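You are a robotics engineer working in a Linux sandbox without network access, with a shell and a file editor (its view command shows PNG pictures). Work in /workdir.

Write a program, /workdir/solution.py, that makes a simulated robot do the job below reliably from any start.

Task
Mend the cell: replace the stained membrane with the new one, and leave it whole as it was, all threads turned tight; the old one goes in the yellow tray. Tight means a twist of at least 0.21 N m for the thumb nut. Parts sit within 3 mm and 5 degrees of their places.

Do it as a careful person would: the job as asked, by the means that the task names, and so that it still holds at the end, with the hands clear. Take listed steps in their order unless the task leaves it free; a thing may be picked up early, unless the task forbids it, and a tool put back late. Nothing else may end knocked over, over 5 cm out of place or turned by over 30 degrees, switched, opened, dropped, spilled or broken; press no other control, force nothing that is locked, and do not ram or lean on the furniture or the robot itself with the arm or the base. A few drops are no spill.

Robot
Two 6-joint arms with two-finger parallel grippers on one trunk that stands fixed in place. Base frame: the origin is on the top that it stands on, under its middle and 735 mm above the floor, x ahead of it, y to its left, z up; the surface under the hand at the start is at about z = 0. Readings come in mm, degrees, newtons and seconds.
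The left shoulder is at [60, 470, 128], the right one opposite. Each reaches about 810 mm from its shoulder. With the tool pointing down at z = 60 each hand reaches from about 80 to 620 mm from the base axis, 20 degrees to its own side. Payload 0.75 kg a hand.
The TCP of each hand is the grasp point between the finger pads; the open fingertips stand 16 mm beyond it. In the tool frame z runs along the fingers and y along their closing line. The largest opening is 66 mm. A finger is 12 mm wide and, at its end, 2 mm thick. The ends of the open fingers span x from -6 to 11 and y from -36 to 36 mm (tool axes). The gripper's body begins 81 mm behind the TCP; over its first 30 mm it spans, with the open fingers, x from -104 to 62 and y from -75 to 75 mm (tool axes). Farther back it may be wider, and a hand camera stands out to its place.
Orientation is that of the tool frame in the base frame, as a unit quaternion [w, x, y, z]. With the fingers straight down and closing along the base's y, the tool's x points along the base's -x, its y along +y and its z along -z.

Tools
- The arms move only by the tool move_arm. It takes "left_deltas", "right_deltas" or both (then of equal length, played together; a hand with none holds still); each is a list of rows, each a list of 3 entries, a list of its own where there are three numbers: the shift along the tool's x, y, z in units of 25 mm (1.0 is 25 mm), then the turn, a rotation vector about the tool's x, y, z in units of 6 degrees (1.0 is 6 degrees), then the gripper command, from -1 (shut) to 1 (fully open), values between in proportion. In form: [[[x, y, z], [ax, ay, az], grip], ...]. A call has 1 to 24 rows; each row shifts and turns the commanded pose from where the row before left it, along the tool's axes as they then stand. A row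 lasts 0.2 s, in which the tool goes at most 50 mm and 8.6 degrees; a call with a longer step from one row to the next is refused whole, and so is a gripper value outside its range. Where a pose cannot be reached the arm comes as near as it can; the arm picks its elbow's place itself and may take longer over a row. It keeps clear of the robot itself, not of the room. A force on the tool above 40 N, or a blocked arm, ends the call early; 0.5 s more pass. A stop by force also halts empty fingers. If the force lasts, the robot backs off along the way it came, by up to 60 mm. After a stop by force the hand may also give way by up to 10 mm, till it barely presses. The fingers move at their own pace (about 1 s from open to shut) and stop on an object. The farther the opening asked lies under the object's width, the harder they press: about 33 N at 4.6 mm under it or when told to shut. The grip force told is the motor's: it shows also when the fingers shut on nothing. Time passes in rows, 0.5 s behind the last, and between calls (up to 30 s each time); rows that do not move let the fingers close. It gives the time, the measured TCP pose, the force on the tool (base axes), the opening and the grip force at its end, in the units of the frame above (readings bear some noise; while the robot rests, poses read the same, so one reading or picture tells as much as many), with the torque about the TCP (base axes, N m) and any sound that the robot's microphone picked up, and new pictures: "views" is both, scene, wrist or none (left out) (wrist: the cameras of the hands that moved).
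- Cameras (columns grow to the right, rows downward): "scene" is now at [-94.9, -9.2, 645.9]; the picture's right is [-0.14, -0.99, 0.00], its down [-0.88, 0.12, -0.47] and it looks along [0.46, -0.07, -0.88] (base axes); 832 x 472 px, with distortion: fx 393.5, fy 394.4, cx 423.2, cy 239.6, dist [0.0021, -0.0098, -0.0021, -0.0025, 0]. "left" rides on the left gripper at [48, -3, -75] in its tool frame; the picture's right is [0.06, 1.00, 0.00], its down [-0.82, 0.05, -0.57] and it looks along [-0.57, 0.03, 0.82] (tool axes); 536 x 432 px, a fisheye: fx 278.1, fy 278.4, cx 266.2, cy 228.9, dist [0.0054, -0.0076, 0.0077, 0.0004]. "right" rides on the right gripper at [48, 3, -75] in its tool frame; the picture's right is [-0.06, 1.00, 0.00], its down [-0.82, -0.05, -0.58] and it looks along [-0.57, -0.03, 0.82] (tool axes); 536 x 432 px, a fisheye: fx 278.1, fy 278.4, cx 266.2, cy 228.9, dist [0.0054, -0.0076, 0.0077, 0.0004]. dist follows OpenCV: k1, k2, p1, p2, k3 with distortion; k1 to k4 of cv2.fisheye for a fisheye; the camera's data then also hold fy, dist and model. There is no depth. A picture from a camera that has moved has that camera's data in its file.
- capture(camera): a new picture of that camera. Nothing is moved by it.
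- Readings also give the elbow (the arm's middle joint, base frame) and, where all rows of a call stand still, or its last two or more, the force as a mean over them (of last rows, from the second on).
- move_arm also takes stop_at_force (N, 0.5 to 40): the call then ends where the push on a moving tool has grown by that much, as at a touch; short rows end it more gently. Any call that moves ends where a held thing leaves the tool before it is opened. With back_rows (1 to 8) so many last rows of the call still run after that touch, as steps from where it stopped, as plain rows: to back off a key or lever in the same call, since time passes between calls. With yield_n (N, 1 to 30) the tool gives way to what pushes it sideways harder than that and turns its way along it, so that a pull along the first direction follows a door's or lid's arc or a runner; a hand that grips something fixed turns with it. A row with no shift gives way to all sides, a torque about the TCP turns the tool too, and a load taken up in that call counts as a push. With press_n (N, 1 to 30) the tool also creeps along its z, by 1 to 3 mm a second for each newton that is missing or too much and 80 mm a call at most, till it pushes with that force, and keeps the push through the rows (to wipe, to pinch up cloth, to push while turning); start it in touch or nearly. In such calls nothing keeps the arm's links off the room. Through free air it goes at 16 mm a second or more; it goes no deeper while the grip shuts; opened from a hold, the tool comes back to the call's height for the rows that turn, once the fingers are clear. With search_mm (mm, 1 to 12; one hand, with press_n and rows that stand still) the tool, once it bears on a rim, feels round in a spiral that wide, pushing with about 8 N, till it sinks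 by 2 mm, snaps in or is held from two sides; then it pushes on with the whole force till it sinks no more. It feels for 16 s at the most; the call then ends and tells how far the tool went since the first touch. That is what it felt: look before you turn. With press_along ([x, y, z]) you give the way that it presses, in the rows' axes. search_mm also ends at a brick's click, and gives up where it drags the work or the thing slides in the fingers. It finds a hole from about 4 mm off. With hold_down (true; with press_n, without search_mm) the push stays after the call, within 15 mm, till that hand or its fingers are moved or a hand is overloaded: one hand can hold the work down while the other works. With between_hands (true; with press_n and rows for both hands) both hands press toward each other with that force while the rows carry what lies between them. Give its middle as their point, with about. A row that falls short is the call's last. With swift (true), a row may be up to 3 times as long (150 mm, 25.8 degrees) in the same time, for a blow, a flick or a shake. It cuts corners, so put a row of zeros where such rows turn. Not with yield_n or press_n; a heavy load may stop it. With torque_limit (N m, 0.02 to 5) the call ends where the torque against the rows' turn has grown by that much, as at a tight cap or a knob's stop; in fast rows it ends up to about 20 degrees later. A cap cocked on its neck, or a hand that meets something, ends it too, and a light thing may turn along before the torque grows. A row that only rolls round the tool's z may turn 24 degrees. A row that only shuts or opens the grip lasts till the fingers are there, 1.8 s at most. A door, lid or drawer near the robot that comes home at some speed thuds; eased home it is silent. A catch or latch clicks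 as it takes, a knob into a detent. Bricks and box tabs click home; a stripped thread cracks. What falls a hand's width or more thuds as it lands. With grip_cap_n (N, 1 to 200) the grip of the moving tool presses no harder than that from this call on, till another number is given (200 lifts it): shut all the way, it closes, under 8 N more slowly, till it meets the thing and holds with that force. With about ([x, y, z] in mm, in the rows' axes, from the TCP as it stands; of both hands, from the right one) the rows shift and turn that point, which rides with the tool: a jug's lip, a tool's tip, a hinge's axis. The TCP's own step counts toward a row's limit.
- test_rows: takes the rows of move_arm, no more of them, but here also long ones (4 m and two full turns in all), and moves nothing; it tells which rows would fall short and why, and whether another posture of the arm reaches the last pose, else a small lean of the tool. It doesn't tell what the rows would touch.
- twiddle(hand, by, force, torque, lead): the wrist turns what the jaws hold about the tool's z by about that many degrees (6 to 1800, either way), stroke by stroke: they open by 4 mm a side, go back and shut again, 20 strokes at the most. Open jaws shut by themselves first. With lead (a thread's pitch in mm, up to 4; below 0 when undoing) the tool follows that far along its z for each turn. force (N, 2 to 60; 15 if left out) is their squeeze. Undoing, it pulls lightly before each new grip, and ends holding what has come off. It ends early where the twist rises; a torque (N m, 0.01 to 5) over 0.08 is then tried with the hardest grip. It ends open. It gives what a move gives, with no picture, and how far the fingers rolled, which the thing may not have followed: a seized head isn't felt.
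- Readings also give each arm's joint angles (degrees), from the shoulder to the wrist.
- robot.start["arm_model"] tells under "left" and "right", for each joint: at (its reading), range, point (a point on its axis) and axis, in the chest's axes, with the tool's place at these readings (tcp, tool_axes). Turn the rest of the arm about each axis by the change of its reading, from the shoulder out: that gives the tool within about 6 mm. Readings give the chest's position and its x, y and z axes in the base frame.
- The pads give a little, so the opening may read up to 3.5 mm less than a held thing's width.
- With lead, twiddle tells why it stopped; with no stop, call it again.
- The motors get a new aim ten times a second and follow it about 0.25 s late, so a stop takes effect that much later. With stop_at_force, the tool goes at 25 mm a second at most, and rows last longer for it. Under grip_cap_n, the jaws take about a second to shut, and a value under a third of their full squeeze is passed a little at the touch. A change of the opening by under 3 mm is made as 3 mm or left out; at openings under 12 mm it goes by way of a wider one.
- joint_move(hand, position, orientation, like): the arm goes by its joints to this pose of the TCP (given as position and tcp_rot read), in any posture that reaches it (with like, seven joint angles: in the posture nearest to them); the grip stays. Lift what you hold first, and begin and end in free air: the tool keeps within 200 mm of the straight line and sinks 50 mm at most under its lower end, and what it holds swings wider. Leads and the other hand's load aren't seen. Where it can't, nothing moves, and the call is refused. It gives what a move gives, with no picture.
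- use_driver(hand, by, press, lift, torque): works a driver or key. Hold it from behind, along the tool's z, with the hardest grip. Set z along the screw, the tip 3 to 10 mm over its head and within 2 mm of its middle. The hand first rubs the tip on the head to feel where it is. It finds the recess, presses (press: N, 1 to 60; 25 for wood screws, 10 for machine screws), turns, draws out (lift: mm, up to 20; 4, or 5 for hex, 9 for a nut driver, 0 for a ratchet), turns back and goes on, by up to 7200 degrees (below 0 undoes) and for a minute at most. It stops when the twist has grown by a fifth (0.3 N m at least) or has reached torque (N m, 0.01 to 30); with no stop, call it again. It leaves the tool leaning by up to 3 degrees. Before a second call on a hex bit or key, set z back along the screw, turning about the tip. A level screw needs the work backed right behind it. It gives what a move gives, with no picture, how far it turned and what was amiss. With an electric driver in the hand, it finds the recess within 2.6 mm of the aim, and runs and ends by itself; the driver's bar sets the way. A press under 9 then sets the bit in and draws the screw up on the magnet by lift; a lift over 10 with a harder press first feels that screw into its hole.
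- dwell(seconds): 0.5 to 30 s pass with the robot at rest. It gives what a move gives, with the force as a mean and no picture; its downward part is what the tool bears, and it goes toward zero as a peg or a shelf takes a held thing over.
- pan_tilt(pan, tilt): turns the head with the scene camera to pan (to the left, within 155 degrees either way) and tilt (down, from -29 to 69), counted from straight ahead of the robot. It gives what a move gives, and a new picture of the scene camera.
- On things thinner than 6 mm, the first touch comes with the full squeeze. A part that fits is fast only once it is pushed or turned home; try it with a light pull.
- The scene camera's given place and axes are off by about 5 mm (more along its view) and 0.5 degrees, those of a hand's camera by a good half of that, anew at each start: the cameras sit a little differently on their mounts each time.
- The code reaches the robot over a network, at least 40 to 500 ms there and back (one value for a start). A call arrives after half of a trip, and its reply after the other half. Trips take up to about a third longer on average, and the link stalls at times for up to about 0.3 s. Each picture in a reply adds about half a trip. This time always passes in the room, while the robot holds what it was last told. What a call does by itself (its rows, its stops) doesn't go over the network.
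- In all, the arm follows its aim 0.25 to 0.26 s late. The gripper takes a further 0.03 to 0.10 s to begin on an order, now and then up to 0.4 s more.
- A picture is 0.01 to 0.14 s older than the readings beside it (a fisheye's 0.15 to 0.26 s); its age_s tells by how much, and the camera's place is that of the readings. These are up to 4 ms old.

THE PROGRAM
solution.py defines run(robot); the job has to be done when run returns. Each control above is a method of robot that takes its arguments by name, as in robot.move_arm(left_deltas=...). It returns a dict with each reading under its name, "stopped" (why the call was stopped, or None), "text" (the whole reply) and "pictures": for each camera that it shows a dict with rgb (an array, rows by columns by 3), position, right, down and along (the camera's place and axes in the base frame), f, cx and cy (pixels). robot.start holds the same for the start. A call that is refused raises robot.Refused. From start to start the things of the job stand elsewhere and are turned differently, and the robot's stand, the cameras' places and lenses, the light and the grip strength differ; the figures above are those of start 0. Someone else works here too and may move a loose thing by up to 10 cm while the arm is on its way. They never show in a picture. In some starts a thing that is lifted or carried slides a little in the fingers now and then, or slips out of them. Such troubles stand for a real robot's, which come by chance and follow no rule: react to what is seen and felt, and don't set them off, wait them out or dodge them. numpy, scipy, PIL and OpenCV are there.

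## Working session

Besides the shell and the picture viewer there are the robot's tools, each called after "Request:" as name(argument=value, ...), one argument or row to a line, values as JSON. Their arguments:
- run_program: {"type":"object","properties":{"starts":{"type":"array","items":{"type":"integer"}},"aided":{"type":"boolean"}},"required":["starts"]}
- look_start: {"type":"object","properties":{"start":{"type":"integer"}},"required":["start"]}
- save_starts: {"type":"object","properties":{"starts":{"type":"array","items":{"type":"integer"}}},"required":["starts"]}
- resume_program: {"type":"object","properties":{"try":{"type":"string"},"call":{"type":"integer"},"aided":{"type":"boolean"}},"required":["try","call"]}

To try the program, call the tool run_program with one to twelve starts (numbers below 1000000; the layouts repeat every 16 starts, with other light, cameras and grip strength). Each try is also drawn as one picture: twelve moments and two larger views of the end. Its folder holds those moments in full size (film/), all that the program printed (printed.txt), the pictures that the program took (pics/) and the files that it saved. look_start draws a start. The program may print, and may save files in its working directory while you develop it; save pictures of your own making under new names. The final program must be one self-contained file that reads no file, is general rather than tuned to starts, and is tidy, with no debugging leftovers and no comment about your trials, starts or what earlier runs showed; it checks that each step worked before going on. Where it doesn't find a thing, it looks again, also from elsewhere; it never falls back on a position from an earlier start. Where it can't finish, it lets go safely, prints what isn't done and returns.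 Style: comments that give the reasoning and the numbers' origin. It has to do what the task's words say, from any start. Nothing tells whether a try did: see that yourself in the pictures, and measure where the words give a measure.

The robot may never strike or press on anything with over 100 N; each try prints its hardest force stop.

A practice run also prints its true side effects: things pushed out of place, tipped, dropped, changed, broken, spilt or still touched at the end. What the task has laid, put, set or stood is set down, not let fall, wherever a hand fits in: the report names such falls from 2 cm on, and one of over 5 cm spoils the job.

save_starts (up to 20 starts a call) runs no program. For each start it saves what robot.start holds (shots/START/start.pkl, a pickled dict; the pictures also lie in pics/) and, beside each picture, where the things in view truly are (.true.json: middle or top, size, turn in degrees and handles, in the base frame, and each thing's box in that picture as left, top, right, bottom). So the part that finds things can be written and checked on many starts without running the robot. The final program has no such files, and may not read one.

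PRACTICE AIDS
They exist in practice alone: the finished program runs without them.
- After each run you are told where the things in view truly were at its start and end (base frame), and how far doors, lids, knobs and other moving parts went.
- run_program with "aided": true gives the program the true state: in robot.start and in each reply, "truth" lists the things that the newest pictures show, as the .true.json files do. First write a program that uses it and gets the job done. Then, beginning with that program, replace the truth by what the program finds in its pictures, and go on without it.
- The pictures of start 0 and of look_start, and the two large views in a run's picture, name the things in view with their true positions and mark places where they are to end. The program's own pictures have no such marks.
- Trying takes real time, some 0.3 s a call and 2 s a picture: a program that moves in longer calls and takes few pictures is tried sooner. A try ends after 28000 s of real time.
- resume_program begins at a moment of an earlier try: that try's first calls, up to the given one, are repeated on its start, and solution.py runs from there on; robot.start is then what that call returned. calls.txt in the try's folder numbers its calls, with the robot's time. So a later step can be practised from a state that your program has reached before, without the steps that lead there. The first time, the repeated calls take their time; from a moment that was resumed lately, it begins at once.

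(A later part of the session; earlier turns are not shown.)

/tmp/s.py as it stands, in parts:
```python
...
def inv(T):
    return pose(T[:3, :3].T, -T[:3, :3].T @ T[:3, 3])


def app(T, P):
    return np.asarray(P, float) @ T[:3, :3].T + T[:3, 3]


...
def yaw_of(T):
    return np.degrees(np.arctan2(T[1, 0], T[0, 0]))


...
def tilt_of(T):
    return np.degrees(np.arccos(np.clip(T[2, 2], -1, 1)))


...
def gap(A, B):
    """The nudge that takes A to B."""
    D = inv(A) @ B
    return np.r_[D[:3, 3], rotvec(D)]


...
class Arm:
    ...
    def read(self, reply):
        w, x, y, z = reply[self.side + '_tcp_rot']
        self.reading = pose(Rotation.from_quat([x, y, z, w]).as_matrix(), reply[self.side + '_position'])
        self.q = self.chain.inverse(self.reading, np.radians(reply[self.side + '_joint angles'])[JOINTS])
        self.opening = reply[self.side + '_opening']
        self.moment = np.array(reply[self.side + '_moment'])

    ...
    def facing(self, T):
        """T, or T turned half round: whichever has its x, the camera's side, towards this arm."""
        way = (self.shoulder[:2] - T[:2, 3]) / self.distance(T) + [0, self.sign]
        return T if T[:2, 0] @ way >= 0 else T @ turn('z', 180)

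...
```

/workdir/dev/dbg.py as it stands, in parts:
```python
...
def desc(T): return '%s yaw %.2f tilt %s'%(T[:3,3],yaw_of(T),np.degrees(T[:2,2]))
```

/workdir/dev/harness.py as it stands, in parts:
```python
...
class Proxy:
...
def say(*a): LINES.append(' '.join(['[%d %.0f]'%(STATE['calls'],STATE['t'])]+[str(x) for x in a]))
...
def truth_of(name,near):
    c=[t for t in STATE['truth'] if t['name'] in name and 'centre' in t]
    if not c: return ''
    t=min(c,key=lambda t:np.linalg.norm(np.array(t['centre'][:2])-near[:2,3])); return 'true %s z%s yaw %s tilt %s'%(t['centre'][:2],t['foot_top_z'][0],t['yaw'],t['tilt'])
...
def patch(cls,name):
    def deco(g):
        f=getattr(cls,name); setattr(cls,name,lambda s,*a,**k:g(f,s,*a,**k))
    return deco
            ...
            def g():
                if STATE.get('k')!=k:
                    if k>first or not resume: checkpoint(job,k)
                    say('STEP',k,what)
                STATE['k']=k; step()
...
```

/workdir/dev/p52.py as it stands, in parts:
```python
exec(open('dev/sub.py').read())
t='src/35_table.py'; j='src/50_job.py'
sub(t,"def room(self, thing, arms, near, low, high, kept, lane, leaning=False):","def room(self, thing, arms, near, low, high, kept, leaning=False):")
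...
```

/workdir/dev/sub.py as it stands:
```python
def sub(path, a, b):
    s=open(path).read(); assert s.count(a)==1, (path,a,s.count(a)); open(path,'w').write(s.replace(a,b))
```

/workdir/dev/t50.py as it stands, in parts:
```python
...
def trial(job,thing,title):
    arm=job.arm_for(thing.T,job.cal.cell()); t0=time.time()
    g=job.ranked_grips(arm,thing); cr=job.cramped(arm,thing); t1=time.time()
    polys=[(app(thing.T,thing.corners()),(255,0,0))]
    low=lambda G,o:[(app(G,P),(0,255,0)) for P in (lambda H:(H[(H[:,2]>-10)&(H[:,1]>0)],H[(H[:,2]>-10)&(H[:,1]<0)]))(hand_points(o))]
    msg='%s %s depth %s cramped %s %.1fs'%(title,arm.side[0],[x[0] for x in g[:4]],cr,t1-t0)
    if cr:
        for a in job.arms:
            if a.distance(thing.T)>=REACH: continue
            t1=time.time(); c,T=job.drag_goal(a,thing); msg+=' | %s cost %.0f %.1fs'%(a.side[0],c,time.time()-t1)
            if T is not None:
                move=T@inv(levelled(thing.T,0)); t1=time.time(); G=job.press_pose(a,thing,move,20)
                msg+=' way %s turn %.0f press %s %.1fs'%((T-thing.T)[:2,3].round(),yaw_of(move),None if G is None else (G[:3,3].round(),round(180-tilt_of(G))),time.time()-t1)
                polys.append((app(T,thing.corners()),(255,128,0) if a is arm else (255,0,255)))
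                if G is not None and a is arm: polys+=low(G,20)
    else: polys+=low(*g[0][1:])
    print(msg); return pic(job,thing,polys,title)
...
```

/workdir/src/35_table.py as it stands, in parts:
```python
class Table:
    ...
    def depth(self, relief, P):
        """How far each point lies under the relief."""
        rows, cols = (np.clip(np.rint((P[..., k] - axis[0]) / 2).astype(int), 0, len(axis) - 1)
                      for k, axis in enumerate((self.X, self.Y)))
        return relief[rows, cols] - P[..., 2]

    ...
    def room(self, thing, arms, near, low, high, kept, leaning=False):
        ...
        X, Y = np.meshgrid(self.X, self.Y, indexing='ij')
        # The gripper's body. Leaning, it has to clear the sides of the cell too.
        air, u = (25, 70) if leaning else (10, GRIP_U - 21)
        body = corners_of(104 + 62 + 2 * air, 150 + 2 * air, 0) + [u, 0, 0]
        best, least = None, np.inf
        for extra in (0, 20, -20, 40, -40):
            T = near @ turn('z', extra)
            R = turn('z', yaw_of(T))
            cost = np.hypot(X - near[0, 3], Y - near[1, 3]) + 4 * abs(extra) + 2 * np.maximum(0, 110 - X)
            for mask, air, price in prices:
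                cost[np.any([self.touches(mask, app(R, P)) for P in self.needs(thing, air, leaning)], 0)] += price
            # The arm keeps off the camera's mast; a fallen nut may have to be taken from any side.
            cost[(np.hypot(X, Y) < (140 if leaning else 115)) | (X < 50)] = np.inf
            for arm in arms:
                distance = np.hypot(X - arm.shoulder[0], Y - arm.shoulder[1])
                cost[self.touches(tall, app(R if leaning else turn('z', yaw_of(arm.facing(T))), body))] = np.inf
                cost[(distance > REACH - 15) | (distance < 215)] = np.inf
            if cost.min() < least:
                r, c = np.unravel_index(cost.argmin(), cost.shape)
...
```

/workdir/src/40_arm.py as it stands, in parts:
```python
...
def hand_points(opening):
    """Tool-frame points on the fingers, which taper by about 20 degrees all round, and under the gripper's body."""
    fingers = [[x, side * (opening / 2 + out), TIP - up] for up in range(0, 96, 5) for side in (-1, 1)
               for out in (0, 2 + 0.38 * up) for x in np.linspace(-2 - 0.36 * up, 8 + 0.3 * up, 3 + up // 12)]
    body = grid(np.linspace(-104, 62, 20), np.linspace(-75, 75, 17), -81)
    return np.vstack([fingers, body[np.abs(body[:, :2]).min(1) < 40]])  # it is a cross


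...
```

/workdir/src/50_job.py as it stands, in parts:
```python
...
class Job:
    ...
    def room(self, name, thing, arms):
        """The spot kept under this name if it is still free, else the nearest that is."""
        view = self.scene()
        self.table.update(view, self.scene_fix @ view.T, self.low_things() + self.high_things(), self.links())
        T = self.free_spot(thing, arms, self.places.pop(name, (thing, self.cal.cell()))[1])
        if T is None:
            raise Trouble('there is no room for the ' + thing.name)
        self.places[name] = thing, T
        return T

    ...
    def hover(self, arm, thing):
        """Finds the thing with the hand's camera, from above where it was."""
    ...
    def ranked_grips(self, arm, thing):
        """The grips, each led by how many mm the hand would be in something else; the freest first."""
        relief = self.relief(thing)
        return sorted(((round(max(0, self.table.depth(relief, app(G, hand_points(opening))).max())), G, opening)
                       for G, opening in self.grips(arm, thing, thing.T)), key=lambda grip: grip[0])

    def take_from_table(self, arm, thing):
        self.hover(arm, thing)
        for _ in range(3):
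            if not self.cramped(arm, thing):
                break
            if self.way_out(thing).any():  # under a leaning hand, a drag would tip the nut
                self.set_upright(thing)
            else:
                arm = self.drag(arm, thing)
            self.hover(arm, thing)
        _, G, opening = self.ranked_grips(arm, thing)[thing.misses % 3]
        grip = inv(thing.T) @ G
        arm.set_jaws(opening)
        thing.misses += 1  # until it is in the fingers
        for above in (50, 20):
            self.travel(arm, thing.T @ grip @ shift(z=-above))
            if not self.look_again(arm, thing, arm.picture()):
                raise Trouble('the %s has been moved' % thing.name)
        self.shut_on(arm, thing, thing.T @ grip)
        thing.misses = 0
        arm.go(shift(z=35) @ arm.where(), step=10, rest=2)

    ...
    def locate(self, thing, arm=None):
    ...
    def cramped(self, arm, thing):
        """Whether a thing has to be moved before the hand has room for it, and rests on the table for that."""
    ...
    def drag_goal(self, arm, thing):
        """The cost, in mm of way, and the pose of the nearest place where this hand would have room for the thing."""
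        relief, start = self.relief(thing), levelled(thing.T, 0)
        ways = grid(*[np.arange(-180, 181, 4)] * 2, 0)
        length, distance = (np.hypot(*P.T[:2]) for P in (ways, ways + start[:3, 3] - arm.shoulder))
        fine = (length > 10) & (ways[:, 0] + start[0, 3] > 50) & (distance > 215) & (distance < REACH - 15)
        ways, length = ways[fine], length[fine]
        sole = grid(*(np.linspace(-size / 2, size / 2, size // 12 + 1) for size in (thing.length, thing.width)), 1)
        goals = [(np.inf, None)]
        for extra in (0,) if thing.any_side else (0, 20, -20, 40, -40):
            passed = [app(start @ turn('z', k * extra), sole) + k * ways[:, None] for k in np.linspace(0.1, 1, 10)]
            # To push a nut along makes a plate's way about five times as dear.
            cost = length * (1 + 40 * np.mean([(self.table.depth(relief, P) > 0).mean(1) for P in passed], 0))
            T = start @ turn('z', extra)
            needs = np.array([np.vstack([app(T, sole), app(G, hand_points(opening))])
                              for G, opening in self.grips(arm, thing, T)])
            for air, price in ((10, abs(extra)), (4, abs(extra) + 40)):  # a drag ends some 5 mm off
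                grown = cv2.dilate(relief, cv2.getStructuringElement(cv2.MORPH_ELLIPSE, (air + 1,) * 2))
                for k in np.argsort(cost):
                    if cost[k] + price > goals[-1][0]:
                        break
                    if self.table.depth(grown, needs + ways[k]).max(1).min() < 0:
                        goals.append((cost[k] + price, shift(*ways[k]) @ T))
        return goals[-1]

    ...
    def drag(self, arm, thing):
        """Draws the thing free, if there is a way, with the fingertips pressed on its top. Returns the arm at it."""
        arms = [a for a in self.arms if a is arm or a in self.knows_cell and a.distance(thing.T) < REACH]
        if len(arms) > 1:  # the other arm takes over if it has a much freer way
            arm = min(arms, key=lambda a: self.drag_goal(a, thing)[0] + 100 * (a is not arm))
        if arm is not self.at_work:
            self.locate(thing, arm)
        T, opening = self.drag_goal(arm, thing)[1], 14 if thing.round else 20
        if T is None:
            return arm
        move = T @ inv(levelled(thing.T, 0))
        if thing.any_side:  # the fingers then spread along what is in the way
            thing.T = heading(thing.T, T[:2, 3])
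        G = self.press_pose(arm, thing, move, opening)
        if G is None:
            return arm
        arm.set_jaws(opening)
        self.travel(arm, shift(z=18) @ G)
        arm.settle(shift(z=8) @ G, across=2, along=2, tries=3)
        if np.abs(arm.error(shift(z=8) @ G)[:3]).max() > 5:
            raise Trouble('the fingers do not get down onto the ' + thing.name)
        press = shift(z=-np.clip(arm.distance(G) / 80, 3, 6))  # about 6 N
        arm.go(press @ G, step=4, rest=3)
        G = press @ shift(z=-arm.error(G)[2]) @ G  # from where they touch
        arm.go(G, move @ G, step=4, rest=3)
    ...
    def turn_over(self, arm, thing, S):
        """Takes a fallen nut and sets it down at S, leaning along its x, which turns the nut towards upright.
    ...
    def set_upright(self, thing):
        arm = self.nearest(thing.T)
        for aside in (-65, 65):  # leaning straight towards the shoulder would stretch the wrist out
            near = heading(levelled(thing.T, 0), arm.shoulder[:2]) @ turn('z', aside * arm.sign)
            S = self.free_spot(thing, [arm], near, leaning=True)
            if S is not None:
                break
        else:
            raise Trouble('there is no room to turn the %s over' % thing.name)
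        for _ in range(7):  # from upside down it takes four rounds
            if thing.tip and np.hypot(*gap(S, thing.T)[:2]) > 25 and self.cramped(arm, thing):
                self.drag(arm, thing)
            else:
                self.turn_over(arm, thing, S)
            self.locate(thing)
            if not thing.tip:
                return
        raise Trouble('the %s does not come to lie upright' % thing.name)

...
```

View /workdir/dev/m.png

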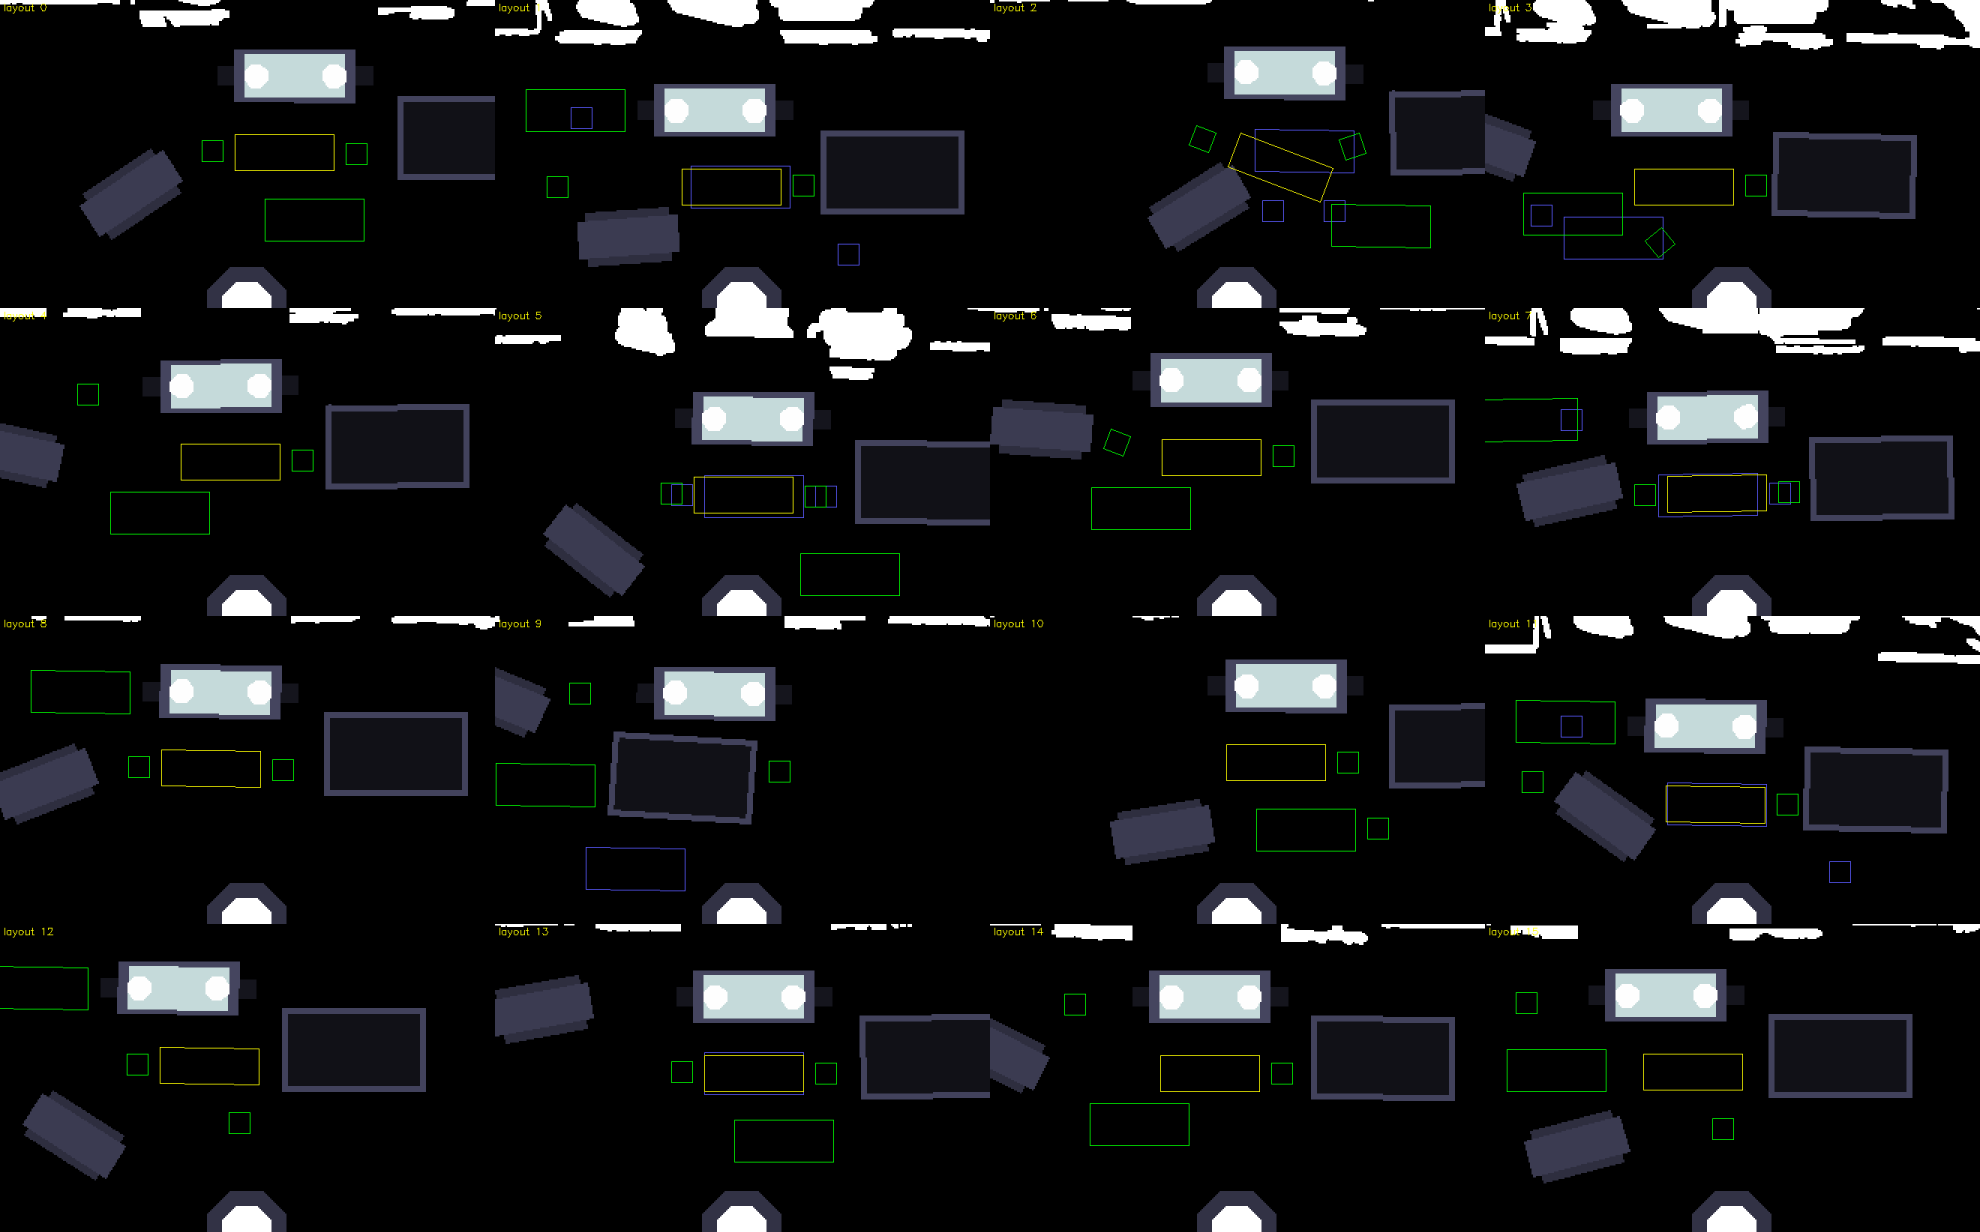

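```bash
cd /workdir; cat > dev/p53.py <<'EOF'
exec(open('dev/sub.py').read())
t='src/35_table.py'; j='src/50_job.py'
sub(t,"""            cost = np.hypot(X - near[0, 3], Y - near[1, 3]) + 4 * abs(extra) + 2 * np.maximum(0, 110 - X)
""","""            cost = np.hypot(X - near[0, 3], Y - near[1, 3]) + 4 * abs(extra)
            cost += 2 * np.maximum(0, 110 - X)  # what slips there may fall against the camera's mast
""")
sub(j,"""        goals = [(np.inf, None)]
""","""        goals = [(500, None)]  # a dearer way leads through something large
""")
sub(j,'''        """The grips, each led by how many mm the hand would be in something else; the freest first."""
        relief = self.relief(thing)
        return sorted(((round(max(0, self.table.depth(relief, app(G, hand_points(opening))).max())), G, opening)
                       for G, opening in self.grips(arm, thing, thing.T)), key=lambda grip: grip[0])
''','''        """The grips, each led by how many mm (up to 15) the hand would be in something else; the freest first."""
        relief, grips = self.relief(thing), self.grips(arm, thing, thing.T)
        depths = [self.table.depth(relief, app(G, hand_points(opening))).max() for G, opening in grips]
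        return sorted(zip(np.clip(np.round(depths), 0, 15), grips), key=lambda ranked: ranked[0])
''')
sub(j,"""            else:
                arm = self.drag(arm, thing)
            self.hover(arm, thing)
        _, G, opening = self.ranked_grips(arm, thing)[thing.misses % 3]
""","""            elif self.drag(arm, thing):
                arm = self.at_work
            self.hover(arm, thing)
        G, opening = self.ranked_grips(arm, thing)[thing.misses % 3][1]
""")
sub(j,'''        """Draws the thing free, if there is a way, with the fingertips pressed on its top. Returns the arm at it."""
''','''        """Draws the thing free with the fingertips pressed on its top. Tells whether there was a way."""
''')
sub(j,"""        if T is None:
            return arm
        move""","""        if T is None:
            return False
        move""")
sub(j,"""        if G is None:
            return arm
""","""        if G is None:
            return False
""")
sub(j,"""            self.locate(thing, arm)
        return arm
""","""            self.locate(thing, arm)
        return True
""")
sub(j,"""            if thing.tip and np.hypot(*gap(S, thing.T)[:2]) > 25 and self.cramped(arm, thing):
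                self.drag(arm, thing)
            else:
                self.turn_over(arm, thing, S)
""","""            cramped = thing.tip and np.hypot(*gap(S, thing.T)[:2]) > 25 and self.cramped(arm, thing)
            if not (cramped and self.drag(arm, thing)):
                self.turn_over(arm, thing, S)
""")
EOF
python3 dev/p53.py; python3 dev/lint.py; sed -i 's/low(\*g\[0\]\[1:\])/low(*g[0][1])/' dev/t50.py; python3 dev/t50.py 1041 1042 1045 1050 1043 1046 1048
cat > dev/xcommon.py <<'EOF'
_hil=how_it_lies
def how_it_lies(*a):
    r=_hil(*a); say('    lies %.1f'%r[0],desc(r[1]),r[2],truth_of('thumb nut',r[1])); return r
@patch(_Job,'turn_over')
def _(f,s,arm,thing,S):
    say('  turn_over',thing.tip,desc(thing.T),'to',S[:2,3]); f(s,arm,thing,S)
@patch(_Job,'drag')
def _(f,s,arm,thing):
    p=thing.T[:3,3].round(); t=tilt_of(thing.T); r='?'
    try: r=f(s,arm,thing); return r
    finally: print('drag',r,s.at_work.side[0] if s.at_work else '',p,'tilt %.0f'%t,'->',thing.T[:2,3].round())
@patch(_Job,'press_pose')
def _(f,s,arm,thing,move,o):
    G=f(s,arm,thing,move,o); say('  press',None if G is None else desc(G),'move',(move@thing.T-thing.T)[:2,3],round(yaw_of(move))); return G
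@patch(_Job,'ranked_grips')
def _(f,s,arm,thing):
    r=f(s,arm,thing); say('  grips',[(int(d),round((inv(arm.facing(thing.T))@g[0])[0,3]),g[1]) for d,g in r[:3]]); return r
@patch(_Job,'shut_on')
def _(f,s,arm,thing,G,regrips=2):
    if regrips<2: print('regrip',thing.name)
    if not thing.flat: print('leaning grip',thing.T[:3,3].round(),'tilt %.0f'%tilt_of(thing.T))
    f(s,arm,thing,G,regrips)
def print(*a):
    say('PRINT',*a); t=' '.join(str(x) for x in a).replace('Trouble while trying to ','').replace(' (the readings are from after the stop)','').replace('; the commanded pose is now the measured one','')
    _print('[%d] s%s %s'%(STATE['calls'],STATE.get('k'),t.split(': ',1)[-1][:70]))
EOF
python3 - <<'EOF'
for f in('x11','x7'):
    s=open('/workdir/dev/%s.py'%f).read().split('_hil=how_it_lies')[0]; open('/workdir/dev/%sb.py'%f,'w').write(s)
EOF
echo "MOST=3" > dev/xm.py; bash dev/build.sh - dev/x11b.py dev/xcommon.py dev/xm.py
```

```text
undefined set()
unused defs set() unused attrs set() unused names {'MOST_TRIM', 'PER_ARM'}
unknown attrs set()
long lines []
1041 s4 cover block tilt 0 l depth [np.float64(15.0), np.float64(15.0), np.float64(15.0), np.float64(15.0)] cramped True 0.1s | l cost 500 3.7s | r cost 62 1.7s way [12.  0.] turn -0 press (array([ 87., -86.,  32.]), 0) 0.1s
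1042 s4 cover block tilt 0 r depth [np.float64(0.0), np.float64(0.0), np.float64(0.0), np.float64(0.0)] cramped False 0.0s
1042 s8 new membrane tilt 21 r depth [np.float64(15.0), np.float64(15.0), np.float64(15.0), np.float64(15.0)] cramped True 0.1s | l cost 239 1.5s way [ -4. 112.] turn -0 press (array([258., -20.,  25.]), 0) 0.2s | r cost 500 3.0s
1045 s5 feed spacer tilt 0 r depth [np.float64(0.0), np.float64(0.0), np.float64(0.0), np.float64(0.0)] cramped False 0.0s
1045 s6 seal frame tilt 0 r depth [np.float64(0.0), np.float64(0.0), np.float64(0.0), np.float64(0.0)] cramped False 0.0s
1045 s7 stained membrane tilt 39 r depth [np.float64(15.0), np.float64(15.0), np.float64(15.0), np.float64(15.0)] cramped True 0.1s | r cost 500 2.5s
1045 s8 new membrane tilt 0 r depth [np.float64(0.0), np.float64(0.0), np.float64(0.0), np.float64(0.0)] cramped False 0.0s
1050 s3 clamp plate tilt 6 r depth [np.float64(7.0), np.float64(12.0), np.float64(13.0), np.float64(13.0)] cramped True 0.1s | r cost 52 2.0s way [-20.  24.] turn -0 press (array([233., -72.,  30.]), 0) 0.1s
1050 s4 cover block tilt 11 r depth [np.float64(0.0), np.float64(0.0), np.float64(0.0), np.float64(0.0)] cramped False 0.1s
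1043 s4 cover block tilt 12 l depth [np.float64(0.0), np.float64(0.0), np.float64(0.0), np.float64(0.0)] cramped False 0.1s
1043 s5 feed spacer tilt 0 l depth [np.float64(15.0), np.float64(15.0), np.float64(15.0), np.float64(15.0)] cramped True 0.1s | l cost 28 2.0s way [-28.   0.] turn 0 press (array([197., 142.,  22.]), 0) 0.1s
1043 s6 seal frame tilt 0 l depth [np.float64(0.0), np.float64(0.0), np.float64(0.0), np.float64(0.0)] cramped False 0.1s
1043 s7 stained membrane tilt 0 l depth [np.float64(0.0), np.float64(0.0), np.float64(0.0), np.float64(0.0)] cramped False 0.1s
1046 s3 clamp plate tilt 0 l depth [np.float64(0.0), np.float64(0.0), np.float64(0.0), np.float64(0.0)] cramped False 0.1s
1046 s4 cover block tilt 15 l depth [np.float64(0.0), np.float64(0.0), np.float64(0.0), np.float64(0.0)] cramped False 0.1s
1046 s5 feed spacer tilt 0 l depth [np.float64(0.0), np.float64(0.0), np.float64(0.0), np.float64(4.0)] cramped False 0.1s
1046 s7 stained membrane tilt 0 l depth [np.float64(0.0), np.float64(0.0), np.float64(0.0), np.float64(0.0)] cramped False 0.1s
1048 s3 clamp plate tilt 5 l depth [np.float64(0.0), np.float64(0.0), np.float64(0.0), np.float64(0.0)] cramped False 0.1s
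1048 s6 seal frame tilt 0 l depth [np.float64(0.0), np.float64(-0.0), np.float64(0.0), np.float64(5.0)] cramped False 0.1s
1048 s7 stained membrane tilt 0 l depth [np.float64(0.0), np.float64(0.0), np.float64(0.0), np.float64(0.0)] cramped False 0.1s
built
```

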